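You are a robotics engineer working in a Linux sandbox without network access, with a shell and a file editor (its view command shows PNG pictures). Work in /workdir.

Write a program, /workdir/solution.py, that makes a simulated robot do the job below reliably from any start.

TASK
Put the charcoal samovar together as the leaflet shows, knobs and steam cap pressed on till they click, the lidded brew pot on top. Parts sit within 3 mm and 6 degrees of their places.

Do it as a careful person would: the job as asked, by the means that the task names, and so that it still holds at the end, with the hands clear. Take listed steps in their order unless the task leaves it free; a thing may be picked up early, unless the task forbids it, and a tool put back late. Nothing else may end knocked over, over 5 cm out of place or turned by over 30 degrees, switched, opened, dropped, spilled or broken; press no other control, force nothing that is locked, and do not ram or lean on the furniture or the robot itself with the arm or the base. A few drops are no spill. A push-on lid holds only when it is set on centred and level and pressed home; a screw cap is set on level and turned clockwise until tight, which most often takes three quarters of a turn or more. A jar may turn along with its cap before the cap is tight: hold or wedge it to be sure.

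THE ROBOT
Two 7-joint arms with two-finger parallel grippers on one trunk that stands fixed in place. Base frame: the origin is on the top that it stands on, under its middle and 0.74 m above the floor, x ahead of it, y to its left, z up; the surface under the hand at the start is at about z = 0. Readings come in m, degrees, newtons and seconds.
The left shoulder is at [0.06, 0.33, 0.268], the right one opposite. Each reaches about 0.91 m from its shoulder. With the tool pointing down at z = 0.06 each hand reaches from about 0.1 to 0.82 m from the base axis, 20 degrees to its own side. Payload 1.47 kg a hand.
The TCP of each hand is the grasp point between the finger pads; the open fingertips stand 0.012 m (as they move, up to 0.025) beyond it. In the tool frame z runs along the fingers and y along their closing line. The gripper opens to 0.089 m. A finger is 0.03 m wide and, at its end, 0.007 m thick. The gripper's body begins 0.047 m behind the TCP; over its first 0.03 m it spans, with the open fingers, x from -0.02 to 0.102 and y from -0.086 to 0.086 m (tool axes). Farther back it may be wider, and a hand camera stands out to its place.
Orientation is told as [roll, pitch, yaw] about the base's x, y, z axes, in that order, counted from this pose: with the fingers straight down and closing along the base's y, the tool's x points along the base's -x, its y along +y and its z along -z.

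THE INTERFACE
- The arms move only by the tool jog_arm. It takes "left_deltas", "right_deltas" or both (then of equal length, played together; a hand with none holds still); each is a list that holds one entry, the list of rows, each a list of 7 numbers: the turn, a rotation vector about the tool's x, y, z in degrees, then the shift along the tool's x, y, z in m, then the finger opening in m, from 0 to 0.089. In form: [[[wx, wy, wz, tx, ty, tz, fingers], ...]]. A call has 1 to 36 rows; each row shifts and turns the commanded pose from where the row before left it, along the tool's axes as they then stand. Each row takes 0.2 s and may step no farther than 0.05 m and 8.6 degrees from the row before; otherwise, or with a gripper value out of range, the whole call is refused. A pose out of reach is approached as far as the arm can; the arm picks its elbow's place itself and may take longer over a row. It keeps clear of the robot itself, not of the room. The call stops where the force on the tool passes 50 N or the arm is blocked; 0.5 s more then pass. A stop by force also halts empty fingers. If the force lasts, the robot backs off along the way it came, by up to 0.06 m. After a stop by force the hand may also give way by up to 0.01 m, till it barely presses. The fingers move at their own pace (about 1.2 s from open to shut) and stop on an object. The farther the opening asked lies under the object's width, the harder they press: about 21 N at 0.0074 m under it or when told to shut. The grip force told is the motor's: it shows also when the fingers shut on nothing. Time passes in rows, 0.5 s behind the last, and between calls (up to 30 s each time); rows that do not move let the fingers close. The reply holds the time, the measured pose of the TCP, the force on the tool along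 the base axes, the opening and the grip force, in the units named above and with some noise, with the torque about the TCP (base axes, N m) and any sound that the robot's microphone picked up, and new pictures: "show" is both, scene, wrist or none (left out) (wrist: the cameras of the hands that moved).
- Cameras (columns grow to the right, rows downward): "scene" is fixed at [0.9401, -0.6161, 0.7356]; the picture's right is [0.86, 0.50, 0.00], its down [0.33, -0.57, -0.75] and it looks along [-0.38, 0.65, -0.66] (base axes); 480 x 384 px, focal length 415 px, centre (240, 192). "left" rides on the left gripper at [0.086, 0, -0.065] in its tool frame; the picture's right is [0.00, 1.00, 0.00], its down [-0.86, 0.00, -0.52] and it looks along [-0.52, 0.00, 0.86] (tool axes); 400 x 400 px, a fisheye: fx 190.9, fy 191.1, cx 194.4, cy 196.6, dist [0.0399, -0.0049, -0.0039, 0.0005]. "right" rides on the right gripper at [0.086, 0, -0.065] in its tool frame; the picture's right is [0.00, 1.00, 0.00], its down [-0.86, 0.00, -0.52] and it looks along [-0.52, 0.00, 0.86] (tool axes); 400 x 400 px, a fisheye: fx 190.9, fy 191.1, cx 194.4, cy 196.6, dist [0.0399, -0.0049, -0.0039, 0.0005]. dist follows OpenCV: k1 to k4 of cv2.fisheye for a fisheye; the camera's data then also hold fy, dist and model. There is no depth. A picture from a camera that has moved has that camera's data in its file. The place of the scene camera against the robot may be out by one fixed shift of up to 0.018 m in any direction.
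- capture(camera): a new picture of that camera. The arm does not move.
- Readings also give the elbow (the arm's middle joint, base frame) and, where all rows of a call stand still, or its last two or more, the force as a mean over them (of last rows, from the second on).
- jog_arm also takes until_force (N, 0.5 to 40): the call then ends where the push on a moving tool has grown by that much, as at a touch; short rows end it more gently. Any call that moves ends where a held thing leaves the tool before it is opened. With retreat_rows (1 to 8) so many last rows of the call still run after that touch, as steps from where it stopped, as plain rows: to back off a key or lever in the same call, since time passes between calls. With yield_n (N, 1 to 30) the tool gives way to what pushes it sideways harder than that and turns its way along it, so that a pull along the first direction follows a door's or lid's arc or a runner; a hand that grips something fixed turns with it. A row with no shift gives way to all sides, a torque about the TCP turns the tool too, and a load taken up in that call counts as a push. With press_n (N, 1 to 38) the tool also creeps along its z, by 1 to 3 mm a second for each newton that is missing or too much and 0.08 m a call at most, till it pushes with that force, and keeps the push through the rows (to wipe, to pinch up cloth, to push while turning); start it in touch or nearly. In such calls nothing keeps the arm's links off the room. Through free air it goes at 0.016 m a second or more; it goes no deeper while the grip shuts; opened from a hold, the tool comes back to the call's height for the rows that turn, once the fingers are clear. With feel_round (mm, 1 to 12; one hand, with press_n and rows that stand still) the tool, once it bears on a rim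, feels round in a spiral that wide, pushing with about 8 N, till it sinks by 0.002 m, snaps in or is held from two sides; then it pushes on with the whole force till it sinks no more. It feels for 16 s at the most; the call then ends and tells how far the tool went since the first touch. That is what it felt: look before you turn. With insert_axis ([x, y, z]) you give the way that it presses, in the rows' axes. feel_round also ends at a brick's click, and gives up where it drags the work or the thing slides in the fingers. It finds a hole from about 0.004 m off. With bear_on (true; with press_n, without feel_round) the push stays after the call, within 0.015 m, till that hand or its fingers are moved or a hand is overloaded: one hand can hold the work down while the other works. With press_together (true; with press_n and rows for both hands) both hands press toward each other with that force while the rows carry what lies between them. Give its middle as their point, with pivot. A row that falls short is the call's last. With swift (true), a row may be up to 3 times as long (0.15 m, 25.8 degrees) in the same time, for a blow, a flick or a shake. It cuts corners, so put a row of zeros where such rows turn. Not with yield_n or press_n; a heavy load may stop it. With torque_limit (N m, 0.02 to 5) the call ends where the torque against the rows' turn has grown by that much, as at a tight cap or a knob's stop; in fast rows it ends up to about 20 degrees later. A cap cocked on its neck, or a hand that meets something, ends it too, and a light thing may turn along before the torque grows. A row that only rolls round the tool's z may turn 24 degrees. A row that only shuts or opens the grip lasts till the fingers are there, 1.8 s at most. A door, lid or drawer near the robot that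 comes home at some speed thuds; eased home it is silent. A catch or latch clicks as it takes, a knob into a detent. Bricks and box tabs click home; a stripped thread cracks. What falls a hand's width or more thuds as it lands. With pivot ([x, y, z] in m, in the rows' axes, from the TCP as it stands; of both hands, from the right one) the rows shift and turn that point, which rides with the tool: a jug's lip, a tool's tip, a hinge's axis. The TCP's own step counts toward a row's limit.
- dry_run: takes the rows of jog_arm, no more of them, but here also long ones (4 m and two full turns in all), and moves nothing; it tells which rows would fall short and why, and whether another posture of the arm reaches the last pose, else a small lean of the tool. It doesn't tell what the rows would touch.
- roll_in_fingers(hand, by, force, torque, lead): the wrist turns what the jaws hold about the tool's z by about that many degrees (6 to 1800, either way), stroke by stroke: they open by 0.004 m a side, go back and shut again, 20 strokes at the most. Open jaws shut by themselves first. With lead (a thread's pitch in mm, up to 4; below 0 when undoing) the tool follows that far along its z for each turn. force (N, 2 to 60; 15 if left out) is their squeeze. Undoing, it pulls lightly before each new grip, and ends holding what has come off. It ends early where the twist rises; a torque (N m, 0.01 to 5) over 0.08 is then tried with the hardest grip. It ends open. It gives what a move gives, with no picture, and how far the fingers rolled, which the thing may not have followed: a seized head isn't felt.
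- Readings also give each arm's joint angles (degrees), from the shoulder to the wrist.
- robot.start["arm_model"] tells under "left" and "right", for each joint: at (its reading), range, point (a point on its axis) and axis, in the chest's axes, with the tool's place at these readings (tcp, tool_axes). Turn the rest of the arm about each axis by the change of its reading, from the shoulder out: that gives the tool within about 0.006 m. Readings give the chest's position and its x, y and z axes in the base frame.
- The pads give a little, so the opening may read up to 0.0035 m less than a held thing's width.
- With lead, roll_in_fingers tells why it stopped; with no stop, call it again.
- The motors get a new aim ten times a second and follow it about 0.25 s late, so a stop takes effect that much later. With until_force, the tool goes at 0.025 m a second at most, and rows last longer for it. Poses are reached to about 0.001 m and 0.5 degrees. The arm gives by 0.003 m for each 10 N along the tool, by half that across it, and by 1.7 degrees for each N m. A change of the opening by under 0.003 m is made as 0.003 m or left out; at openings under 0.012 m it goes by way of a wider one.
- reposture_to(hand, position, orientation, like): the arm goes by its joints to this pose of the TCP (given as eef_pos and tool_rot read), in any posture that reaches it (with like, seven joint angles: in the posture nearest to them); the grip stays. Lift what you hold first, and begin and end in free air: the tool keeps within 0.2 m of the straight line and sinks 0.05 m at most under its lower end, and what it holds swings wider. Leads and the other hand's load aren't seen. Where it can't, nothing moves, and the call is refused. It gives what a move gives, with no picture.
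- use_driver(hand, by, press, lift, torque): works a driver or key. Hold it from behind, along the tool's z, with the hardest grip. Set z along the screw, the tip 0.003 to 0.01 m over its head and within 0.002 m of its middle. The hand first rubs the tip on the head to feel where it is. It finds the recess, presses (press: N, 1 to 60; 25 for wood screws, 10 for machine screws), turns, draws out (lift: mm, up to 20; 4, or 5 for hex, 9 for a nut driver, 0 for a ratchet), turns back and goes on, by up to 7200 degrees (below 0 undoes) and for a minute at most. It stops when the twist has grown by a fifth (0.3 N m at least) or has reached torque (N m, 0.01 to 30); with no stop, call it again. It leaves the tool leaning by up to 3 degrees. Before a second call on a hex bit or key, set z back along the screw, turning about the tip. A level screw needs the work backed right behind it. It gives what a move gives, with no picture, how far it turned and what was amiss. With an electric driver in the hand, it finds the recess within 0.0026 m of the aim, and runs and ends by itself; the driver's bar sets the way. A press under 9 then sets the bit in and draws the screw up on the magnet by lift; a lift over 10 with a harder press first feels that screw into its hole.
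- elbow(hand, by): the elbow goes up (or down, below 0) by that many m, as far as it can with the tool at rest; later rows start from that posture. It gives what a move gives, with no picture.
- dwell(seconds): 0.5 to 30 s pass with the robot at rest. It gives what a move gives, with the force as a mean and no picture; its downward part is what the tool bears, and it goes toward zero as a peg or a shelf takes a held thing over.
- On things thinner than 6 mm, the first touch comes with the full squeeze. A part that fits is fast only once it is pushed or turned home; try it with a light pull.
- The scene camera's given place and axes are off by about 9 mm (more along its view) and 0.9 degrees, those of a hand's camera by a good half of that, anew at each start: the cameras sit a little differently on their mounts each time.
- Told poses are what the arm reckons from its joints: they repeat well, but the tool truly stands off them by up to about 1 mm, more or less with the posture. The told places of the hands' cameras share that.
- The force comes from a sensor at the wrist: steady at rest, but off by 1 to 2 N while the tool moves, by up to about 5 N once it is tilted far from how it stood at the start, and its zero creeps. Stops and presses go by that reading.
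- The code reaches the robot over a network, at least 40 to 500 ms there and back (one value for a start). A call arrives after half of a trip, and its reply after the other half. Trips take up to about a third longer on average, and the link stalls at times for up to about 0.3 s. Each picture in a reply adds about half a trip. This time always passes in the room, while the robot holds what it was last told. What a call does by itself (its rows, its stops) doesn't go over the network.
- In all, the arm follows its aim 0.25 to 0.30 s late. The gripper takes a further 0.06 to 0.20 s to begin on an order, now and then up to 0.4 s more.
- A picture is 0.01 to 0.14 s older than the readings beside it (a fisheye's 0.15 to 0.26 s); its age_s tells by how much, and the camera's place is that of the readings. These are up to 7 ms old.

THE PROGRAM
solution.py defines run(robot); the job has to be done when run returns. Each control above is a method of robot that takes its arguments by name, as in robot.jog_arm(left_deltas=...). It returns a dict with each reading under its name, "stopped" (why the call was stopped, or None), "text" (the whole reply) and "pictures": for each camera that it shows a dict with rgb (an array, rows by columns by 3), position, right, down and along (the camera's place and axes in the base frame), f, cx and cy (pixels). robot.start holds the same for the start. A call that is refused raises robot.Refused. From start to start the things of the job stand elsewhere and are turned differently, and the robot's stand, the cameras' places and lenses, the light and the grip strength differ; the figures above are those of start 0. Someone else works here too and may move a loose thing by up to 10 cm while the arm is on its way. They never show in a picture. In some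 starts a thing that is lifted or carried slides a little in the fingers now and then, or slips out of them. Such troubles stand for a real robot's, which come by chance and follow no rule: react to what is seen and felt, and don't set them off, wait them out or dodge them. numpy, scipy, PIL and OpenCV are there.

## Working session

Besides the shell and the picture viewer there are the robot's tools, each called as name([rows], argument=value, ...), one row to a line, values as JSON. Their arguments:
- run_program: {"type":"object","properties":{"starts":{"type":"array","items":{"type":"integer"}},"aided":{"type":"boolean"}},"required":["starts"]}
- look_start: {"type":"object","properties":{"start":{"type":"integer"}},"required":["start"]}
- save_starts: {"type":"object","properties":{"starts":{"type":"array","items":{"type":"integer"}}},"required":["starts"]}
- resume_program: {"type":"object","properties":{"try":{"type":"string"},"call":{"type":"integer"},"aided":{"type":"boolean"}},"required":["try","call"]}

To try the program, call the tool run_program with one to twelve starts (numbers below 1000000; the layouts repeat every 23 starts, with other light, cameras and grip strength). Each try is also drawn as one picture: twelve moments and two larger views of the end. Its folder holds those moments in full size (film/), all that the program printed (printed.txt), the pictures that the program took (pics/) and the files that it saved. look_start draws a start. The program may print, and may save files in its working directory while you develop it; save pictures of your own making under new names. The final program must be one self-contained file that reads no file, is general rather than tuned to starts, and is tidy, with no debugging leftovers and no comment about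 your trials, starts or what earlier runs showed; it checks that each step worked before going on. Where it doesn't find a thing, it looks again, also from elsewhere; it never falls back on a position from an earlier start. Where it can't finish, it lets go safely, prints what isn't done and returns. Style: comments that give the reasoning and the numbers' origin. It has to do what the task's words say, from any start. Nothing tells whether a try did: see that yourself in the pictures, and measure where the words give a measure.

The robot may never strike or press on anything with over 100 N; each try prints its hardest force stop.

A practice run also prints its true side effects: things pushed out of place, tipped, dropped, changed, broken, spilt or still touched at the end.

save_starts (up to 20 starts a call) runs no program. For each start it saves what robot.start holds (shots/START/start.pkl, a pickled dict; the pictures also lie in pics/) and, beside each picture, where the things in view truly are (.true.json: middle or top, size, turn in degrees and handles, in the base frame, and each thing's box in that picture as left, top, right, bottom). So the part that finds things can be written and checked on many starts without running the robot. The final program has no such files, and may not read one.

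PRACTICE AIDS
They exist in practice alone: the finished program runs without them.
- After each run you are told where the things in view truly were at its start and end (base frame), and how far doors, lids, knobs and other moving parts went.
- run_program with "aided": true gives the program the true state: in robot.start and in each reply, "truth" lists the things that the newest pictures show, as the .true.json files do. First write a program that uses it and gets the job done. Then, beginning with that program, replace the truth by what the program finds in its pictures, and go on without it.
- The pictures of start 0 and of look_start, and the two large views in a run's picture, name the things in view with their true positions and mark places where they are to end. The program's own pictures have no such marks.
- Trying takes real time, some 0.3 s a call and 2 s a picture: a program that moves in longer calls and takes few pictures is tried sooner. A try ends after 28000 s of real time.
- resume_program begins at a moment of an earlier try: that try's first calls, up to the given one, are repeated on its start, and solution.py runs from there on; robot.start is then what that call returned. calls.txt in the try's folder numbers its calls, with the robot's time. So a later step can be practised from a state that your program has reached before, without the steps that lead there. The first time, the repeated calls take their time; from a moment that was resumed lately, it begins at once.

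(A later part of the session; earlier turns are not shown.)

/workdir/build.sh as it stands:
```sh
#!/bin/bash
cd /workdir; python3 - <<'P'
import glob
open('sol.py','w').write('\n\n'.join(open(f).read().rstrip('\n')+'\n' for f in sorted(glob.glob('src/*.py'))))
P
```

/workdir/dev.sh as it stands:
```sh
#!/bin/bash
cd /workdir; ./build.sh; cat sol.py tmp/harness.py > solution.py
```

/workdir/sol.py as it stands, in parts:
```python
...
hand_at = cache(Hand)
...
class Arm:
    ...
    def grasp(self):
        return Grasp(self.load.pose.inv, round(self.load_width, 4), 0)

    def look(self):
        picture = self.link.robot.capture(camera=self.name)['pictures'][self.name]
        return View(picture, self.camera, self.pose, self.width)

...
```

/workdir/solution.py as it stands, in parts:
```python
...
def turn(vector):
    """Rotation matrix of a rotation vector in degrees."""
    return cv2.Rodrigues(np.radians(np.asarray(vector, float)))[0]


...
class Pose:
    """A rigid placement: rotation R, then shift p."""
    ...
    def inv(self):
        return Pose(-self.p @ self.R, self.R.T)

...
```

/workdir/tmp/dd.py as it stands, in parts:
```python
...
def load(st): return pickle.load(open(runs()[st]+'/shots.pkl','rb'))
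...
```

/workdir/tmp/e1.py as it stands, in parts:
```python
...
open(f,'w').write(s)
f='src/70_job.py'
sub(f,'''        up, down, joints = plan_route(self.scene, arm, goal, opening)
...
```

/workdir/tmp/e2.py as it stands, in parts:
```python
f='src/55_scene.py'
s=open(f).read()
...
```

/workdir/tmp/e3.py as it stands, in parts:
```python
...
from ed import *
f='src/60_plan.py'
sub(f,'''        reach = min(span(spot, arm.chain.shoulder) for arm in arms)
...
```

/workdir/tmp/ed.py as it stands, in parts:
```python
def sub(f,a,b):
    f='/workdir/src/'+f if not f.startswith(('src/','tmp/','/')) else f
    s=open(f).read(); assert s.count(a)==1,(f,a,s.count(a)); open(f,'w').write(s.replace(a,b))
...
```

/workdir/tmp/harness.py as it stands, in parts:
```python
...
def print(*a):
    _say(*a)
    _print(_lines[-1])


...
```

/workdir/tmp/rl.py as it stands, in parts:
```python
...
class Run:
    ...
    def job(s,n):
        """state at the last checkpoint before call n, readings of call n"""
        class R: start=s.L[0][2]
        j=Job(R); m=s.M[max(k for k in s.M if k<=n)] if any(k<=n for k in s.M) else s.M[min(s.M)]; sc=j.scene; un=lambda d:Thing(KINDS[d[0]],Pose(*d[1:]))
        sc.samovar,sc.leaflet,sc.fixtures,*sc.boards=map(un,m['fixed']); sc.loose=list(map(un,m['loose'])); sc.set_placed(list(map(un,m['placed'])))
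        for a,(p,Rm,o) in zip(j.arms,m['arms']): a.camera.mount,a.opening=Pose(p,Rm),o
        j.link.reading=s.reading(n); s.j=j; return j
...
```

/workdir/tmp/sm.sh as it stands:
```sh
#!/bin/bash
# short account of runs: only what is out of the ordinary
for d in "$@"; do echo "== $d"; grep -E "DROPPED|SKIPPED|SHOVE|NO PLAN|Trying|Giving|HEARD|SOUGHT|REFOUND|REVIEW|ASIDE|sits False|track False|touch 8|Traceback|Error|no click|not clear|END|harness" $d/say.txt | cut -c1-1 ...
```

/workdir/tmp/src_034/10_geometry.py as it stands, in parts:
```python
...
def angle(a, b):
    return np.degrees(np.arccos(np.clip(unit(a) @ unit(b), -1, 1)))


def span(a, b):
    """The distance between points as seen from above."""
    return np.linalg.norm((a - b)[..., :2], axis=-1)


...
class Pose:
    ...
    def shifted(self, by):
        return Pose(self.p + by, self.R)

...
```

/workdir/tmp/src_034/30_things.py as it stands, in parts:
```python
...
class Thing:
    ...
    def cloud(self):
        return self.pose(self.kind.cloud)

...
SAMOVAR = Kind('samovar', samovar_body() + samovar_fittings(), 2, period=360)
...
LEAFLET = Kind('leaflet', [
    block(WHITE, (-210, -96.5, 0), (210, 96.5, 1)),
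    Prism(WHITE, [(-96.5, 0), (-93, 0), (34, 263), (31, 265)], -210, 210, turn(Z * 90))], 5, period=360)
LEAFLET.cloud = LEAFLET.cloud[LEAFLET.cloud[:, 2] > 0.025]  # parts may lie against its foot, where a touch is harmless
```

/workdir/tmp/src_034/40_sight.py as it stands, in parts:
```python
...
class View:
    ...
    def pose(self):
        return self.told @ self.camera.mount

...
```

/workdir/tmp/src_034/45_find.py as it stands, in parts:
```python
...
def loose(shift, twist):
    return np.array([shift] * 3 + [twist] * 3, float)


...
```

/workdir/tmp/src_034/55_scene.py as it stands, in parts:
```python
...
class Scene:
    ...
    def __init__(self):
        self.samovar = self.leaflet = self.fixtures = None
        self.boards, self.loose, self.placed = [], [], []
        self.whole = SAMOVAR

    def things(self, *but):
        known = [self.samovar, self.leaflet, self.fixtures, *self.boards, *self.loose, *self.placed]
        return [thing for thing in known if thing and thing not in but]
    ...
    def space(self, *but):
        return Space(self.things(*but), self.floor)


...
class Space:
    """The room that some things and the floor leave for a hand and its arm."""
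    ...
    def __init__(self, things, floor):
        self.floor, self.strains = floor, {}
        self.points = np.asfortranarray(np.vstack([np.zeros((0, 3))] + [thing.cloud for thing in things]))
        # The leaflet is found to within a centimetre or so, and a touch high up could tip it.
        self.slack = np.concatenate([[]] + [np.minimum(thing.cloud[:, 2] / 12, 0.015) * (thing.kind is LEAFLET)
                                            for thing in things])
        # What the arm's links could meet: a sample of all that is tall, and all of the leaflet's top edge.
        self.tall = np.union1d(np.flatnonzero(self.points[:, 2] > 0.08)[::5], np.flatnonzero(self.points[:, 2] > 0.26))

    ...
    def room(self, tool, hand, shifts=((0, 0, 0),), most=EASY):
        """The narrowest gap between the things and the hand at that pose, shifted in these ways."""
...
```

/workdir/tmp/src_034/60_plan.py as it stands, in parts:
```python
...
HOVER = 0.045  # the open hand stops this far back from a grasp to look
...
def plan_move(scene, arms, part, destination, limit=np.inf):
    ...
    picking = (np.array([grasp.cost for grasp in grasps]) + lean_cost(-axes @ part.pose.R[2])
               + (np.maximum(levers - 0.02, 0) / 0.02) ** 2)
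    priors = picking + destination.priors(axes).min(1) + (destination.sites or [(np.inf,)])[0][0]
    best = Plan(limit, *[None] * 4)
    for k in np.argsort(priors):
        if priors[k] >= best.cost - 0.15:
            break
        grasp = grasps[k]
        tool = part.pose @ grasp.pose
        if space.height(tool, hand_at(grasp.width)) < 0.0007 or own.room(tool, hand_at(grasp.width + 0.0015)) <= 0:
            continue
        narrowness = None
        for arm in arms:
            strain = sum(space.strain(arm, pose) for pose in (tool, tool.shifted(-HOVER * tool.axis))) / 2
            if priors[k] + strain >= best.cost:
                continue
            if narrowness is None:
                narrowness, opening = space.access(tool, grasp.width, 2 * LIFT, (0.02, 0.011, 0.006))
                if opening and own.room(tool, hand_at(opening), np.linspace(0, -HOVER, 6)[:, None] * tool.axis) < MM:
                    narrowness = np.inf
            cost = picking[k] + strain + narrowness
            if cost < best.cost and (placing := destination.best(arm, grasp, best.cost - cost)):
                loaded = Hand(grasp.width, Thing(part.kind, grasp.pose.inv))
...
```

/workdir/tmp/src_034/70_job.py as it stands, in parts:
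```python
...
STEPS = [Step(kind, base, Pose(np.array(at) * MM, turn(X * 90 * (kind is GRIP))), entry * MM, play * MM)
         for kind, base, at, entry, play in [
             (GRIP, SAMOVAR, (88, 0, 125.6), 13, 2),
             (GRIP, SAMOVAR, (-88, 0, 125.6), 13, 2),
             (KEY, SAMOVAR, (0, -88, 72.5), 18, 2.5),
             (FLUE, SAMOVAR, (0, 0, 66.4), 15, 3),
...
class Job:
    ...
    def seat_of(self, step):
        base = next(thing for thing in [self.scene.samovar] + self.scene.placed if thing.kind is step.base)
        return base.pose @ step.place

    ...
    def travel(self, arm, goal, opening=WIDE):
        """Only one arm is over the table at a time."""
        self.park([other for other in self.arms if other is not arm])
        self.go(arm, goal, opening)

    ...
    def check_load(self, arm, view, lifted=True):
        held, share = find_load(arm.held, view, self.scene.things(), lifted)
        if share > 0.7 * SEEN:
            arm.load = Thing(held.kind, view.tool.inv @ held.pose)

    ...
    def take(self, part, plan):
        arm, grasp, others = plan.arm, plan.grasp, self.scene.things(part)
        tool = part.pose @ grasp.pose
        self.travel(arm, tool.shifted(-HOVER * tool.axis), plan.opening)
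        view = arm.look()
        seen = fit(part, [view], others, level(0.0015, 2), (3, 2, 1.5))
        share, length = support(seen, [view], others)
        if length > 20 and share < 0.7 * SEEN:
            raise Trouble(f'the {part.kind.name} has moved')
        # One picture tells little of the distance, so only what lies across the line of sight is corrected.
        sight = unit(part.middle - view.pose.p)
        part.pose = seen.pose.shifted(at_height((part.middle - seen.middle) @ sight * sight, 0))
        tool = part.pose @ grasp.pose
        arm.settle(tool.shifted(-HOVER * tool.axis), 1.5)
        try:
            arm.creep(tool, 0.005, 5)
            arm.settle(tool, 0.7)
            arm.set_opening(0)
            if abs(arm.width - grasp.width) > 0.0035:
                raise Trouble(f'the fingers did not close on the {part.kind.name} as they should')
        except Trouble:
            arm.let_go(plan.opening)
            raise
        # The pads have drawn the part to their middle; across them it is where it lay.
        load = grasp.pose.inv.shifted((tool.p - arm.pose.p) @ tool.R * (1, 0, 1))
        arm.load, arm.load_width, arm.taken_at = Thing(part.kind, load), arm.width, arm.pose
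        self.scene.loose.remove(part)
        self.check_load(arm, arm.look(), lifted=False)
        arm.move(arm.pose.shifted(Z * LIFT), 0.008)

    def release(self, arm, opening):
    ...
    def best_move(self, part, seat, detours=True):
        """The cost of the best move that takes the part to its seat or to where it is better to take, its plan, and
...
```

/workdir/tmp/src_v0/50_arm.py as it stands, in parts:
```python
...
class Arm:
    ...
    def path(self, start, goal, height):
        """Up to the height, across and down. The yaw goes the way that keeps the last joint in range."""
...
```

View /workdir/tmp/v.png

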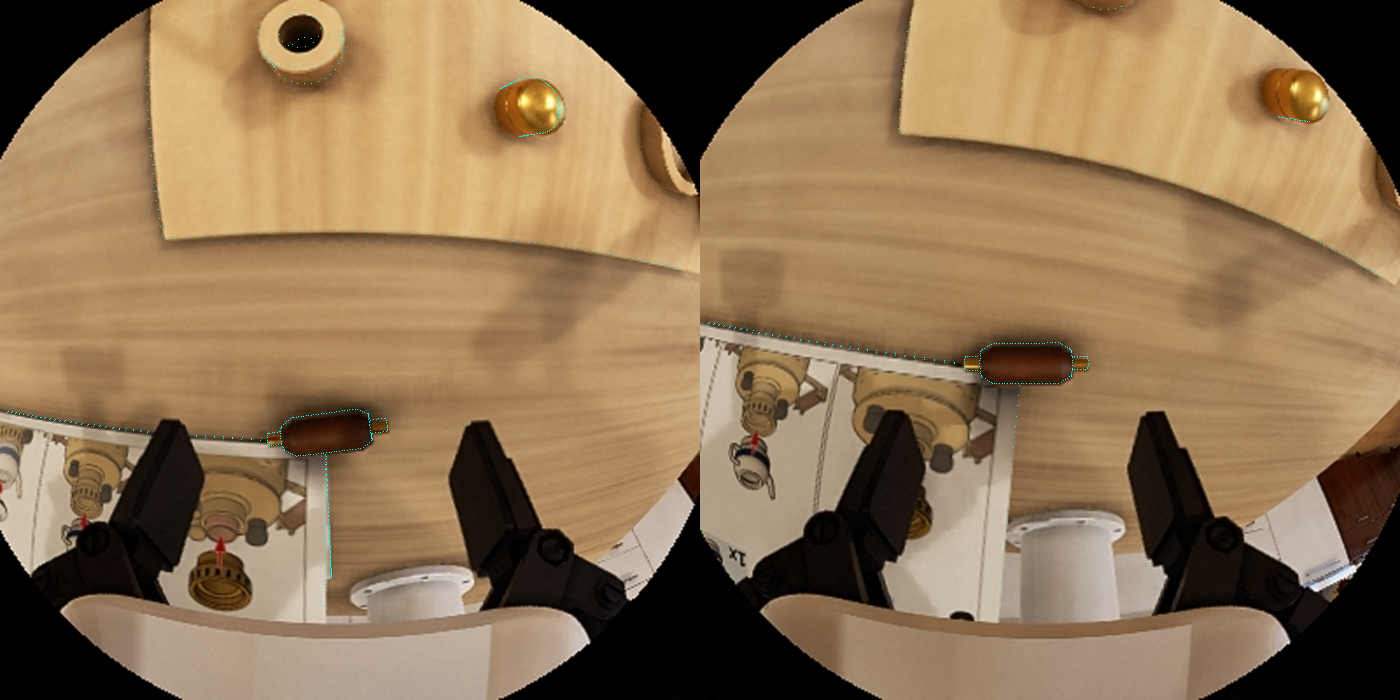

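```bash
cd /workdir && grep -n "\.cloud\|space.points\|self.points" src/40_sight.py src/45_find.py src/10_geometry.py src/30_things.py | cut -c1-170; cat > tmp/e5.py <<'EOF'
import sys
sys.path.insert(0,'tmp')
from ed import *
sub('src/30_things.py','''LEAFLET.cloud = LEAFLET.cloud[LEAFLET.cloud[:, 2] > 0.025]  # parts may lie against its foot, where a touch is harmless
''','')
f='src/55_scene.py'
sub(f,'''        # The leaflet is found to within a centimetre or so, and a touch high up could tip it.
        self.slack = np.concatenate([[]] + [np.minimum(thing.cloud[:, 2] / 12, 0.015) * (thing.kind is LEAFLET)
                                            for thing in things])
''','''        # The leaflet is found to within a centimetre or so, and a touch high up could tip it. A touch of its foot,
        # against which a part may lie, does no harm: it counts as a gap of 1.5 mm, which is dear but allowed.
        leaflet = np.concatenate([[]] + [np.full(len(thing.cloud), thing.kind is LEAFLET) for thing in things])
        self.slack = leaflet * np.where(self.points[:, 2] > 0.025, np.minimum(self.points[:, 2] / 12, 0.015), -0.0015)
''')
sub(f,'''        self.whole = SAMOVAR

''','''        self.whole = SAMOVAR
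        self.mishaps = []  # the tool poses of grasps that failed

''')
f='src/60_plan.py'
sub(f,'''        narrowness = None
        for arm in arms:
            strain = sum(space.strain(arm, pose) for pose in (tool, tool.shifted(-HOVER * tool.axis))) / 2
''','''        # Each failure of a like grasp counts against this one, so that a new try goes another way.
        picking[k] += sum(np.linalg.norm(bad.p - tool.p) < 0.008 and angle(bad.axis, tool.axis) < 15
                          and abs(bad.R[:, 1] @ tool.R[:, 1]) > 0.9 for bad in scene.mishaps)
        narrowness = None
        for arm in arms:
            strain = sum(space.strain(arm, pose) for pose in (tool, tool.shifted(-HOVER * tool.axis))) / 2
''')
f='src/70_job.py'
sub(f,'''        tool = part.pose @ grasp.pose
        self.travel(arm, tool.shifted(-HOVER * tool.axis), plan.opening)
''','''        tool = part.pose @ grasp.pose
        self.scene.mishaps.append(tool)  # till the part is in the fingers
        self.travel(arm, tool.shifted(-HOVER * tool.axis), plan.opening)
''')
sub(f,'''        self.scene.loose.remove(part)
        self.check_load(arm, arm.look(), lifted=False)
''','''        self.scene.loose.remove(part)
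        self.scene.mishaps.pop()
        self.check_load(arm, arm.look(), lifted=False)
''')
EOF
python3 tmp/e5.py; ./build.sh; cat > tmp/t1.py <<'EOF'
from rl import *
import time
r=Run('034_start99'); j=r.job(129); sc=j.scene
part=min(sc.loose,key=lambda p:span(p.middle,np.array([.307,-.25,0]))); part.pose=part.pose.shifted(np.array([.3069,-.2506,.0091])-part.middle)
for k in range(4):
    t=time.time(); c,plan,rest=j.best_move(part,j.seat_of(STEPS[1])); tool=part.pose@plan.grasp.pose
    print('%.1f'%c,bool(rest),plan.grasp.width,plan.opening,tool.p*1e3,tool.axis,'room',Space([sc.leaflet],sc.floor).room(tool,hand_at(plan.opening))*1e3,'%.0fs'%(time.time()-t)); sc.mishaps.append(tool)
EOF
./py tmp/t1.py
```

```text
src/45_find.py:189:    gap = (part.cloud[:, 2] - ground(part.cloud)).min()
src/30_things.py:21:        self.cloud = np.vstack([self.shape.skin(2.5 * spacing * MM)[0], self.shape.rims[0][::2]])
src/30_things.py:22:        self.low, self.high = self.cloud.min(0), self.cloud.max(0)
src/30_things.py:24:        self.radius = np.linalg.norm(self.cloud - self.middle, axis=1).max()
src/30_things.py:53:        return self.pose(self.kind.cloud)
src/30_things.py:61:        return self.cloud[:, 2].min() > 0.05
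src/30_things.py:138:BOARD.cloud = BOARD.shape.rims[0]  # its top counts as ground
src/30_things.py:146:LEAFLET.cloud = LEAFLET.cloud[LEAFLET.cloud[:, 2] > 0.025]  # parts may lie against its foot, where a touch is harmless
4.8 True 0.055 0.075 [ 317.93 -248.76   24.91] [-0.1  -0.01 -0.99] room 6.985217215950664 3s
5.4 True 0.055 0.075 [ 308.63 -250.46   25.89] [-0.1  -0.01 -0.99] room 2.3827504318242276 2s
5.8 True 0.055 0.075 [ 317.93 -248.76   24.91] [-0.1  -0.01 -0.99] room 6.985217215950664 2s
6.4 True 0.055 0.075 [ 308.63 -250.46   25.89] [-0.1  -0.01 -0.99] room 2.3827504318242276 2s
```

```bash
cd /workdir && tmp/sm.sh runs/034_start95 runs/034_start97 runs/034_start98 runs/034_start100 runs/034_start102 | grep -v REVIEW; cat tmp/end.py
```

```text
== runs/034_start95
[ 298   599s] plan steam cap ASIDE tilt 119 right cost 1.7 lean 40 20 w 16.8 open 37 29 gcost 0.41
[ 331   692s] plan steam cap ASIDE tilt 25 right cost 4.2 lean 47 24 w 16.8 open 37 29 gcost 0.50
[ 495  1041s] Trying again: the crown slipped out of the fingers.
[ 667  1412s] END {'jog_arm': array([367. , 853.1, 933.9]), 'reposture_to': array([142. , 388. , 477.6]), 'capture': array([158. , 102.7,   0. ])} pic
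snaps 3
== runs/034_start97
[  58   129s] SOUGHT wooden grip [ 515.9 -279.4   19.2]
[  80   177s] Trying again: the wooden grip cannot be put down the way it is held.
[ 111   248s] Trying again: the wooden grip slipped out of the fingers.
[ 167   367s] plan wooden grip ASIDE tilt 90 right cost 1.9 lean 0 0 w 55.0 open 75 67 gcost 1.60
[ 183   396s] HEARD thud
[ 183   396s] Trying again: the wooden grip slipped out of the fingers.
[ 430   903s] plan lid knob ASIDE tilt 119 right cost 3.6 lean 12 30 w 17.2 open 37 29 gcost 0.50
[ 462   999s] plan lid knob ASIDE tilt 14 right cost 4.4 lean 31 35 w 19.6 open 40 32 gcost 0.24
[ 474  1033s] HEARD thud
[ 474  1033s] Trying again: the lid knob slipped out of the fingers.
[ 487  1071s] SOUGHT lid knob [ 606.3 -216.1   20.3]
[ 524  1161s] plan lid knob ASIDE tilt 21 right cost 2.8 lean 12 48 w 19.6 open 40 32 gcost 0.12
[ 776  1694s] END {'reposture_to': array([158. , 433.7, 531. ]), 'capture': array([171. , 120.7,   0. ]), 'jog_arm': array([ 447. , 1049.7, 1162.9])} 
snaps 3
== runs/034_start98
[  58   137s] plan wooden grip ASIDE tilt 90 right cost 1.6 lean 1 0 w 18.000000000000004 open 38 30 gcost 0.74
[ 193   421s]     touch 8 short by [-0.  -0.1  6.7] F [-1.   0.1  0.2]
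[ 304   640s] SOUGHT steam cap [ 571.4 -319.8   19.3]
[ 594  1293s] END {'reposture_to': array([120. , 338.2, 418.7]), 'capture': array([133., 106.,   0.]), 'jog_arm': array([341. , 812.8, 874.3])} pictur
snaps 3
== runs/034_start100
[ 166   347s]     touch 8 short by [-0.3  0.2  6.9] F [ 1.  -0.1  1.3]
[ 248   507s]     touch 8 short by [ 0.6 -0.6 10.5] F [-0.2  0.7  0.7]
[ 539  1123s] END {'reposture_to': array([113. , 318.9, 387.7]), 'capture': array([124. ,  90.9,   0. ]), 'jog_arm': array([302. , 704.2, 735.6])} pic
snaps 3
== runs/034_start102
[ 572  1393s] END {'reposture_to': array([112. , 341.7, 444.5]), 'capture': array([124. , 126.6,   0. ]), 'jog_arm': array([336. , 888.9, 948.3])} pic
snaps 3
"""measures a pasted 'truly, at the end' line"""
import sys,re,numpy as np
SEAT={'ring lid':[(0,0,159)],'tap key':[(0,-88,99)],'wooden grip':[(88,0,126),(-88,0,126)],'samovar crown':[(0,0,192)],'little brew pot':[(0,0,225)],'brew pot lid':[(0,0,257)],'black lid knob':[(40,0,167),(-40,0,167)],'steam cap':[(0,40,165)]}
PER={'ring lid':360,'tap key':180,'wooden grip':180,'little brew pot':360}
for line in sys.stdin:
    T=[(n.strip(),np.array(eval(p))*1e3,float(y)) for n,p,y in re.findall(r'([a-z ]+?) middle (\[[^\]]*\]), turned (\S+)',line)]
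    if not T: continue
    _,c,y=next(t for t in T if t[0]=='charcoal samovar'); a=np.radians(y); R=np.array([[np.cos(a),-np.sin(a),0],[np.sin(a),np.cos(a),0],[0,0,1]]); o=c*[1,1,0]+R@[0,28.4,0]
    out=[]
    for n,p,yy in T:
        if n in SEAT:
            d=min(np.linalg.norm(R.T@(p-o)-s) for s in SEAT[n]); out.append(f"{n.split()[-1]} {d:.1f}"+(f"/{(yy-y+PER[n]/2)%PER[n]-PER[n]/2:+.0f}°" if n in PER else ''))
    print(line[:3],len(out),'parts:',', '.join(out))
```

```bash
cd /workdir && ./py tmp/end.py <<'EOF'
95 : charcoal samovar middle [0.545, -0.014, 0.075], turned 142.0 degrees; ring lid middle [0.527, -0.037, 0.159], turned 142.0 degrees; tap key middle [0.582, 0.033, 0.099], turned 141.0 degrees; wooden grip middle [0.596, -0.092, 0.126], turned 142.0 degrees; wooden grip middle [0.458, 0.018, 0.126], turned 141.0 degrees; samovar crown middle [0.527, -0.036, 0.192], turned 1.0 degrees; little brew pot middle [0.528, -0.036, 0.225], turned 142.0 degrees; brew pot lid middle [0.528, -0.035, 0.257], turned 79.0 degrees; black lid knob middle [0.559, -0.061, 0.167], turned -125.0 degrees; black lid knob middle [0.496, -0.012, 0.167], turned 150.0 degrees; steam cap middle [0.502, -0.068, 0.165], turned -171.0 degrees
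97 : charcoal samovar middle [0.56, 0.062, 0.075], turned -21.0 degrees; ring lid middle [0.569, 0.089, 0.159], turned -22.0 degrees; tap key middle [0.538, 0.007, 0.099], turned 159.0 degrees; wooden grip middle [0.653, 0.057, 0.126], turned -21.0 degrees; wooden grip middle [0.488, 0.121, 0.126], turned -21.0 degrees; samovar crown middle [0.57, 0.089, 0.192], turned 71.0 degrees; little brew pot middle [0.569, 0.089, 0.225], turned -22.0 degrees; brew pot lid middle [0.57, 0.088, 0.257], turned -161.0 degrees; black lid knob middle [0.606, 0.074, 0.167], turned -108.0 degrees; steam cap middle [0.585, 0.126, 0.165], turned -150.0 degrees
98 : charcoal samovar middle [0.558, -0.053, 0.075], turned -28.0 degrees; ring lid middle [0.572, -0.028, 0.159], turned -28.0 degrees; tap key middle [0.531, -0.105, 0.099], turned -28.0 degrees; wooden grip middle [0.65, -0.068, 0.126], turned -28.0 degrees; wooden grip middle [0.494, 0.013, 0.126], turned 152.0 degrees; samovar crown middle [0.572, -0.028, 0.192], turned 167.0 degrees; little brew pot middle [0.57, -0.027, 0.225], turned -27.0 degrees; brew pot lid middle [0.57, -0.028, 0.257], turned -131.0 degrees; black lid knob middle [0.537, -0.009, 0.167], turned 18.0 degrees; black lid knob middle [0.607, -0.047, 0.167], turned 165.0 degrees; steam cap middle [0.591, 0.007, 0.165], turned -75.0 degrees
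99 : charcoal samovar middle [0.532, -0.082, 0.075], turned -132.0 degrees; ring lid middle [0.553, -0.101, 0.159], turned -133.0 degrees; wooden grip middle [0.495, -0.166, 0.126], turned 48.0 degrees; wooden grip middle [0.614, -0.036, 0.126], turned -132.0 degrees; samovar crown middle [0.553, -0.101, 0.192], turned 64.0 degrees; little brew pot middle [0.553, -0.099, 0.225], turned -133.0 degrees; brew pot lid middle [0.552, -0.1, 0.257], turned 23.0 degrees; black lid knob middle [0.58, -0.072, 0.167], turned -111.0 degrees; black lid knob middle [0.526, -0.13, 0.167], turned 174.0 degrees; steam cap middle [0.582, -0.128, 0.165], turned -114.0 degrees
100: charcoal samovar middle [0.588, 0.018, 0.075], turned -94.0 degrees; ring lid middle [0.616, 0.015, 0.159], turned -95.0 degrees; tap key middle [0.528, 0.022, 0.099], turned -95.0 degrees; wooden grip middle [0.623, 0.103, 0.126], turned -94.0 degrees; wooden grip middle [0.61, -0.072, 0.126], turned -94.0 degrees; samovar crown middle [0.617, 0.014, 0.192], turned -143.0 degrees; little brew pot middle [0.618, 0.016, 0.225], turned -94.0 degrees; brew pot lid middle [0.618, 0.015, 0.257], turned -67.0 degrees; black lid knob middle [0.613, -0.025, 0.167], turned 112.0 degrees; black lid knob middle [0.619, 0.055, 0.167], turned -164.0 degrees; steam cap middle [0.656, 0.012, 0.165], turned 66.0 degrees
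102: charcoal samovar middle [0.499, -0.103, 0.075], turned -15.0 degrees; ring lid middle [0.506, -0.076, 0.159], turned -15.0 degrees; tap key middle [0.484, -0.161, 0.099], turned -15.0 degrees; wooden grip middle [0.422, -0.054, 0.126], turned -15.0 degrees; wooden grip middle [0.592, -0.098, 0.126], turned 165.0 degrees; samovar crown middle [0.507, -0.076, 0.192], turned 96.0 degrees; little brew pot middle [0.506, -0.076, 0.225], turned -15.0 degrees; brew pot lid middle [0.506, -0.077, 0.257], turned -112.0 degrees; black lid knob middle [0.545, -0.086, 0.167], turned 31.0 degrees; black lid knob middle [0.468, -0.066, 0.167], turned 64.0 degrees; steam cap middle [0.516, -0.038, 0.165], turned -57.0 degrees
EOF
sed -n 19,62p runs/034_start97/say.txt | cut -c1-140; grep -n "step 3" -A8 runs/034_start95/say.txt | cut -c1-120 | head; sed -n 1,4p runs/034_start95/say.txt | cut -c1-120; grep -E "REFOUND|track False" runs/034_start95/say.txt
```

```text
95  10 parts: lid 0.8/+0°, key 0.3/-1°, grip 1.7/+0°, grip 0.3/-1°, crown 0.6, pot 0.6/+0°, lid 1.5, knob 0.0, knob 0.2, cap 0.9
97  9 parts: lid 1.3/-1°, key 0.9/+0°, grip 0.7/+0°, grip 1.0/+0°, crown 0.5, pot 1.3/-1°, lid 0.5, knob 1.5, cap 0.5
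98  10 parts: lid 0.7/+0°, key 1.2/+0°, grip 1.6/+0°, grip 0.5/+0°, crown 0.7, pot 1.6/+1°, lid 1.3, knob 1.0, knob 0.5, cap 1.0
99  9 parts: lid 0.1/-1°, grip 0.9/+0°, grip 2.0/+0°, crown 0.1, pot 2.0/-1°, lid 1.5, knob 0.7, knob 0.8, cap 0.9
100 10 parts: lid 1.1/-1°, key 0.6/-1°, grip 1.0/+0°, grip 0.3/+0°, crown 2.1, pot 1.7/+0°, lid 2.0, knob 1.2, knob 0.9, cap 1.3
102 10 parts: lid 0.6/+0°, key 0.6/+0°, grip 1.4/+0°, grip 0.7/+0°, crown 0.8, pot 0.6/+0°, lid 1.5, knob 0.1, knob 0.8, cap 1.3
[  47    74s] -- step 0 wooden grip
[  58   129s] examine wooden grip [ 526.9 -263.2   24. ] merit 0.00 truth?
[  58   129s] SOUGHT wooden grip [ 515.9 -279.4   19.2]
[  70   156s] examine wooden grip [ 515.8 -279.4   19. ] merit 0.66 truth?
[  70   156s] plan wooden grip seat right cost 3.4 lean 10 10 w 18.000000000000004 open 38 30 gcost 0.50
[  79   175s]   rest share 0.50 moved [-0.3  0.  -0. ] [-0.  0. -0.] truth?
[  80   177s]   taken w 17.5 grip 27.9 hover truth?
[  80   177s] Trying again: the wooden grip cannot be put down the way it is held.
[  84   188s]   load share 0.49 moved [0. 0. 0.] [0. 0. 0.] truth?
[  86   194s]     touch 3 short by [0.2 0.2 8. ] F [ 0.1 -0.7  0.7]
[  88   197s]   put aside [ 541.1 -167.5   19. ] tilt 90
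[  88   197s] -- step 0 wooden grip
[ 101   228s] examine wooden grip [ 541.4 -166.8   19.1] merit 0.71 truth?
[ 101   228s] CHECKED
[ 101   228s] plan wooden grip seat right cost 0.8 lean 9 10 w 18.000000000000004 open 38 25 gcost 0.10
[ 109   244s]   rest share 0.60 moved [0.2 0.3 0. ] [-0.1  0.6 -0. ] truth?
[ 110   246s]   taken w 17.5 grip 27.8 hover truth?
[ 111   248s] Trying again: the wooden grip slipped out of the fingers.
[ 111   248s] -- step 0 wooden grip
[ 124   279s] examine wooden grip [ 543.3 -172.9   19.1] merit 0.74 truth?
[ 124   279s] CHECKED
[ 124   279s] plan wooden grip seat right cost 0.8 lean 9 10 w 18.000000000000004 open 38 25 gcost 0.10
[ 134   301s]   rest share 0.65 moved [0.  0.2 0. ] [-0.   0.4 -0. ] truth?
[ 135   303s]   taken w 17.5 grip 27.9 hover truth?
[ 138   308s]   load share 0.75 moved [0. 0. 0.] [0. 0. 0.] truth?
[ 138   308s]   track True [[0.76, 1035.4], [0.75, 146.83]] truth?
[ 140   311s]   load share 0.67 moved [0. 0. 0.] [0. 0. 0.] truth?
[ 140   311s]   track True [[0.74, 981.0], [0.79, 165.51]] truth?
[ 144   318s]     touch 3 short by [0.4 0.1 8.5] F [ 0.1 -0.2  0.7]
[ 155   339s]   track True [[0.64, 1632.24], [0.54, 257.36]] truth?
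[ 155   339s]   sits True [-0.4  0.5  0.8] deg 0.4 truth?
[ 155   339s] DONE wooden grip cpu 59
[ 155   339s] -- step 1 wooden grip
[ 167   367s] examine wooden grip [ 435.  -187.9   19. ] merit 0.75 truth?
[ 167   367s] plan wooden grip ASIDE tilt 90 right cost 1.9 lean 0 0 w 55.0 open 75 67 gcost 1.60
[ 179   389s]   rest share 0.72 moved [-0.2  0.2 -0. ] [ 0.1 -0.  -0. ] truth?
[ 180   391s]   taken w 54.8 grip 27.0 hover truth?
[ 183   396s] HEARD thud
[ 183   396s] Trying again: the wooden grip slipped out of the fingers.
[ 183   396s] -- step 1 wooden grip
[ 196   428s] examine wooden grip [ 518.4 -147.7   19. ] merit 0.80 truth?
[ 204   444s]   track True [[0.6, 1703.97], [0.59, 259.68]] truth?
[ 204   444s]   sits True [-0.2  0.3  1.1] deg 0.2 truth?
[ 204   444s] CHECKED
58:[ 197   392s] -- step 3 flue
59-[ 207   409s] examine flue [ 524.4 -297.9   70. ] merit 0.79 truth?
60-[ 207   409s] plan flue seat right cost 0.2 lean 0 0 w 32.0 open 52 44 gcost 0.20
61-[ 218   423s]   rest share 0.85 moved [-0.2 -0.1  0. ] [-0.2 -0.  -0. ] truth?
62-[ 219   424s]   taken w 32.0 grip 28.0 hover truth?
63-[ 223   434s]   load share 0.71 moved [0. 0. 0.] [0. 0. 0.] truth?
64-[ 223   434s]   track True [[0.66, 1138.15], [0.51, 107.31]] truth?
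65-[ 225   440s]   load share 0.49 moved [0. 0. 0.] [0. 0. 0.] truth?
66-[ 225   440s]   track True [[0.68, 1134.71], [0.51, 160.53]] truth?
[  46    65s] calibrated left [0.2 7.3 9.8] [-0.1 -0.7 -0.3] [[0.65, 5818.72], [0.63, 993.93]] truth?
[  70   108s] calibrated right [-1.5 -6.7 -6.4] [ 0.1 -0.2 -0.2] [[0.71, 5880.56], [0.69, 1020.24]] truth?
[  70   108s]    samovar [527.9 -36.4  75. ] tilt 0 yaw 141
[  70   108s]    leaflet [189.5 -13.4 132.5] tilt 0 yaw 82
```

```bash
cd /workdir && grep -n "" runs/033_start95/calls.txt | sed -n '1,3p;186,262p' | cut -c1-150
```

```text
1:1 1.6 s jog_arm
2:2 5.1 s reposture_to
3:3 7.3 s reposture_to
186:186 370.9 s jog_arm
187:187 372.3 s jog_arm
188:188 372.3 s capture
189:189 374.0 s jog_arm
190:190 376.8 s jog_arm
191:191 378.7 s reposture_to
192:192 380.9 s jog_arm
193:193 382.3 s reposture_to
194:194 384.1 s jog_arm
195:195 384.2 s capture
196:196 385.3 s jog_arm
197:197 387.3 s reposture_to
198:198 390.1 s jog_arm
199:199 390.2 s capture
200:200 391.5 s jog_arm
201:201 394.6 s reposture_to
202:202 395.6 s jog_arm
203:203 395.7 s capture
204:204 399.5 s jog_arm
205:205 401.2 s reposture_to
206:206 403.0 s jog_arm
207:207 403.1 s capture
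208:208 404.1 s jog_arm
209:209 406.1 s reposture_to
210:210 408.9 s jog_arm
211:211 409.0 s capture
212:212 410.3 s jog_arm
213:213 413.3 s reposture_to
214:214 415.3 s jog_arm
215:215 415.4 s capture
216:216 417.3 s jog_arm
217:217 421.6 s reposture_to
218:218 423.0 s jog_arm
219:219 423.1 s capture
220:220 424.2 s jog_arm
221:221 426.6 s reposture_to
222:222 428.4 s jog_arm
223:223 428.4 s capture
224:224 430.4 s jog_arm
225:225 434.0 s reposture_to
226:226 435.0 s jog_arm
227:227 435.1 s capture
228:228 436.2 s jog_arm
229:229 438.9 s reposture_to
230:230 440.7 s jog_arm
231:231 440.8 s capture
232:232 442.9 s jog_arm
233:233 445.4 s reposture_to
234:234 448.3 s jog_arm
235:235 448.3 s capture
236:236 449.6 s jog_arm
237:237 453.5 s reposture_to
238:238 455.0 s jog_arm
239:239 455.1 s capture
240:240 460.3 s jog_arm
241:241 461.7 s jog_arm
242:242 463.9 s reposture_to
243:243 470.7 s jog_arm
244:244 470.8 s capture
245:245 473.5 s jog_arm
246:246 474.5 s jog_arm
247:247 475.9 s jog_arm
248:248 476.0 s capture
249:249 477.7 s jog_arm
```

```bash
cd /workdir && awk '{printf "%s:%s ", $1, substr($4,1,3)} END{print ""}' runs/033_start95/calls.txt | cut -d' ' -f150-260; ls runs/033_start95/pics | tail -32 | tr '\n' ' '; ./py - <<'EOF'
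from dd import *
M=pickle.load(open('runs/034_start95/marks.pkl','rb')); print(list(M)); m=M[197]
print([(n,p.round(3)) for n,p,R in m['fixed']+m['placed']+m['loose']])
EOF
```

```text
150:cap 151:jog 152:jog 153:rep 154:jog 155:cap 156:jog 157:cap 158:jog 159:jog 160:jog 161:jog 162:jog 163:jog 164:jog 165:jog 166:rep 167:jog 168:cap 169:jog 170:rep 171:jog 172:cap 173:jog 174:rep 175:jog 176:cap 177:rep 178:cap 179:rep 180:cap 181:jog 182:jog 183:rep 184:jog 185:cap 186:jog 187:jog 188:cap 189:jog 190:jog 191:rep 192:jog 193:rep 194:jog 195:cap 196:jog 197:rep 198:jog 199:cap 200:jog 201:rep 202:jog 203:cap 204:jog 205:rep 206:jog 207:cap 208:jog 209:rep 210:jog 211:cap 212:jog 213:rep 214:jog 215:cap 216:jog 217:rep 218:jog 219:cap 220:jog 221:rep 222:jog 223:cap 224:jog 225:rep 226:jog 227:cap 228:jog 229:rep 230:jog 231:cap 232:jog 233:rep 234:jog 235:cap 236:jog 237:rep 238:jog 239:cap 240:jog 241:jog 242:rep 243:jog 244:cap 245:jog 246:jog 247:jog 248:cap 249:jog 
216_right.json 216_right.png 219_right.json 219_right.png 226_right.json 226_right.png 231_right.json 231_right.png 235_right.json 235_right.png 239_right.json 239_right.png 244_right.json 244_right.png 248_right.json 248_right.png 252_right.json 252_right.png 256_right.json 256_right.png 261_right.json 261_right.png 265_right.json 265_right.png 269_right.json 269_right.png 273_right.json 273_right.png 279_right.json 279_right.png 283_right.json 283_right.png [70, 111, 154, 197, 236, 286, 318, 351, 394, 438, 478, 495, 557, 597]
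[('samovar', array([ 0.53, -0.04,  0.  ])), ('leaflet', array([ 0.19, -0.01,  0.  ])), ('holders and rails', array([ 0.54, -0.32, -0.  ])), ('board', array([ 0.54, -0.32, -0.  ])), ('board', array([ 0.54,  0.24, -0.  ])), ('wooden grip', array([0.46, 0.02, 0.13])), ('wooden grip', array([ 0.6 , -0.09,  0.13])), ('tap key', array([0.58, 0.03, 0.07])), ('ring lid', array([0.4 , 0.15, 0.01])), ('flue', array([ 0.53, -0.3 ,  0.01])), ('brew pot', array([0.65, 0.2 , 0.01])), ('crown', array([0.49, 0.29, 0.01])), ('pot lid', array([0.42, 0.35, 0.01])), ('lid knob', array([ 0.67, -0.31,  0.01])), ('lid knob', array([ 0.57, -0.45, -0.  ])), ('steam cap', array([ 0.36, -0.26,  0.  ]))]
```

```bash
cd /workdir && ./py - <<'EOF'
from dd import *
M=pickle.load(open('runs/034_start95/marks.pkl','rb')); m=M[197]
old=Pose(*m['fixed'][0][1:]); R=turn(Z*144); new=Pose(np.array([.632,-.026,0])+R@[0,.0284,0],R)
m['fixed'][0]=('samovar',new.p,new.R)
m['placed']=[(n,(q:=new@old.inv@Pose(p,Rm)).p,q.R) for n,p,Rm in m['placed']]
m['loose']=[(n,np.array([.6,-.13,0]),Rm) if n=='flue' else (n,p,Rm) for n,p,Rm in m['loose']]
m['arms'][1]=(*m['arms'][1][:2],0); m['shaken']=True
pickle.dump({191:m},open('tmp/marks95.pkl','wb'))
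EOF
./dev.sh; cat >> solution.py <<'EOF'
_RESUME = ('/workdir/tmp/marks95.pkl', 191)
_UNTIL = 3
EOF
```

```text
(no output)
```

resume_program(try="033_start95", call=191)

```text
start 95: the program ran to its end; ended at 681 s after 154 calls; force stops 0; side effects: none; picture: runs/035_start95/film.png
truly, at the start (base frame, m): charcoal samovar middle [0.631, -0.026, 0.075], turned 144.0 degrees; copper flue middle [0.524, -0.297, 0.07], turned -178.0 degrees; ring lid middle [0.401, 0.155, 0.026], turned 11.0 degrees; tap key middle [0.656, -0.414, 0.037], turned 5.0 degrees; wooden grip middle [0.578, -0.31, 0.019], turned -136.0 degrees; wooden grip middle [0.593, -0.206, 0.019], turned -151.0 degrees; samovar crown middle [0.494, 0.294, 0.027], turned 149.0 degrees; little brew pot middle [0.648, 0.197, 0.036], turned 27.0 degrees; brew pot lid middle [0.417, 0.347, 0.023], turned 178.0 degrees; black lid knob middle [0.574, -0.445, 0.011], turned -167.0 degrees; black lid knob middle [0.665, -0.309, 0.021], turned -89.0 degrees; steam cap middle [0.362, -0.255, 0.009], turned -173.0 degrees; samovar leaflet middle [0.192, -0.014, 0.133], turned 82.0 degrees; polishing board middle [0.54, -0.315, 0.015], turned 90.0 degrees
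truly, at the end (base frame, m): charcoal samovar middle [0.632, -0.026, 0.075], turned 144.0 degrees; copper flue middle [0.614, -0.049, 0.126], turned -20.0 degrees; ring lid middle [0.401, 0.155, 0.026], turned 11.0 degrees; tap key middle [0.666, 0.022, 0.099], turned 143.0 degrees; wooden grip middle [0.685, -0.1, 0.126], turned 144.0 degrees; wooden grip middle [0.543, 0.003, 0.126], turned 144.0 degrees; samovar crown middle [0.494, 0.294, 0.027], turned 149.0 degrees; little brew pot middle [0.648, 0.197, 0.036], turned 27.0 degrees; brew pot lid middle [0.417, 0.347, 0.023], turned 178.0 degrees; black lid knob middle [0.574, -0.445, 0.011], turned -167.0 degrees; black lid knob middle [0.665, -0.309, 0.021], turned -89.0 degrees; steam cap middle [0.362, -0.255, 0.009], turned -173.0 degrees; polishing board middle [0.54, -0.315, 0.015], turned 90.0 degrees; gilt-rimmed glass middle [0.338, 0.535, 0.051], turned 90.0 degrees; glass holder middle [0.422, 0.508, 0.038], turned 90.0 degrees; gilt-rimmed glass middle [0.338, 0.655, 0.051], turned 90.0 degrees
[ 253   504s] Trying again: the flue slipped out of the fingers.
[ 345   681s] Traceback (most recent call last):
  File "solution.py", line 2447, in run
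    _run(_spy)
    ~~~~^^^^^^
  File "solution.py", line 2253, in run
    job.work()
    ~~~~~~~~^^
  File "solution.py", line 2241, in work
    self.advance(step)
    ~~~~~~~~~~~~^^^^^^
  File "solution.py", line 2397, in _adv
    raise RuntimeError('enough')
RuntimeError: enough
```

```bash
cd /workdir; cut -c1-150 runs/035_start95/say.txt | head -40; diff -rq src tmp/src_034
```

```text
[ 191     0s] -- step 3 flue
[ 203   397s] examine flue [ 651.8 -118.5   29.2] merit 0.20 truth?
[ 203   397s] SOUGHT flue [ 668.1 -104.9   16.3]
[ 215   418s] examine flue [ 668.  -104.6   16.2] merit 0.75 truth?
[ 223   432s]   track True [[0.64, 1753.76], [0.5, 215.3]] truth?
[ 223   432s]   sits True [0.1 0.3 0.7] deg 0.3 truth?
[ 231   444s]   track True [[0.68, 1979.33], [0.61, 240.85]] truth?
[ 231   444s]   sits True [0.6 0.2 0.5] deg 0.2 truth?
[ 239   460s]   track True [[0.71, 1118.09], [0.6, 107.1]] truth?
[ 239   460s]   sits True [ 0.   0.7 -0.8] deg 0.9 truth?
[ 239   460s] CHECKED
[ 239   460s] plan flue ASIDE tilt 180 right cost 3.2 lean 42 50 w 32.0 open 52 44 gcost 0.95
[ 248   483s]   rest share 0.70 moved [-0.1  0.   0.3] [-0.  -0.4 -0. ] truth?
[ 249   485s]   taken w 32.0 grip 28.0 hover truth?
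[ 253   504s] HEARD thud
[ 253   504s] Trying again: the flue slipped out of the fingers.
[ 253   504s] -- step 3 flue
[ 266   525s] examine flue [ 548.8 -314.3   26.1] merit 0.55 truth?
[ 274   539s]   track True [[0.66, 1755.44], [0.57, 214.59]] truth?
[ 274   539s]   sits True [0.1 0.1 0.7] deg 0.0 truth?
[ 282   552s]   track True [[0.69, 1972.92], [0.62, 246.23]] truth?
[ 282   552s]   sits True [0.7 0.2 0.5] deg 0.5 truth?
[ 290   568s]   track True [[0.63, 1119.78], [0.59, 104.56]] truth?
[ 290   568s]   sits True [ 0.5  0.1 -0.4] deg 1.9 truth?
[ 290   568s] CHECKED
[ 290   568s] plan flue ASIDE tilt 0 right cost 2.9 lean 30 60 w 32.0 open 52 44 gcost 0.35
[ 299   590s]   rest share 0.28 moved [-0.1 -0.1 -0. ] [ 0.  -0.2  0. ] truth?
[ 300   592s]   taken w 30.8 grip 27.7 hover truth?
[ 304   606s]   load share 0.60 moved [ 5.3 -0.3  3.5] [-0.   1.2  0. ] truth?
[ 306   611s]     touch 3 short by [0.4 0.3 9.3] F [ 0.5 -0.8 -0.2]
[ 308   615s]   put aside [ 599.5 -320.2   71.3] tilt 0
[ 308   615s] -- step 3 flue
[ 317   630s] examine flue [ 599.9 -321.7   70. ] merit 0.76 truth?
[ 317   630s] plan flue seat right cost 0.2 lean 0 0 w 32.0 open 52 44 gcost 0.20
[ 325   646s]   rest share 0.81 moved [-0.4 -0.2  0. ] [-0.2 -0.3 -0. ] truth?
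[ 326   648s]   taken w 31.3 grip 27.9 hover truth?
[ 330   654s]   load share 0.78 moved [0. 0. 0.] [0. 0. 0.] truth?
[ 330   654s]   track True [[0.68, 1017.33], [0.59, 70.38]] truth?
[ 333   661s]   load share 0.51 moved [0. 0. 0.] [0. 0. 0.] truth?
[ 333   661s]   track True [[0.71, 1035.33], [0.67, 126.99]] truth?
Files src/30_things.py and tmp/src_034/30_things.py differ
Files src/55_scene.py and tmp/src_034/55_scene.py differ
Files src/60_plan.py and tmp/src_034/60_plan.py differ
Files src/70_job.py and tmp/src_034/70_job.py differ
```

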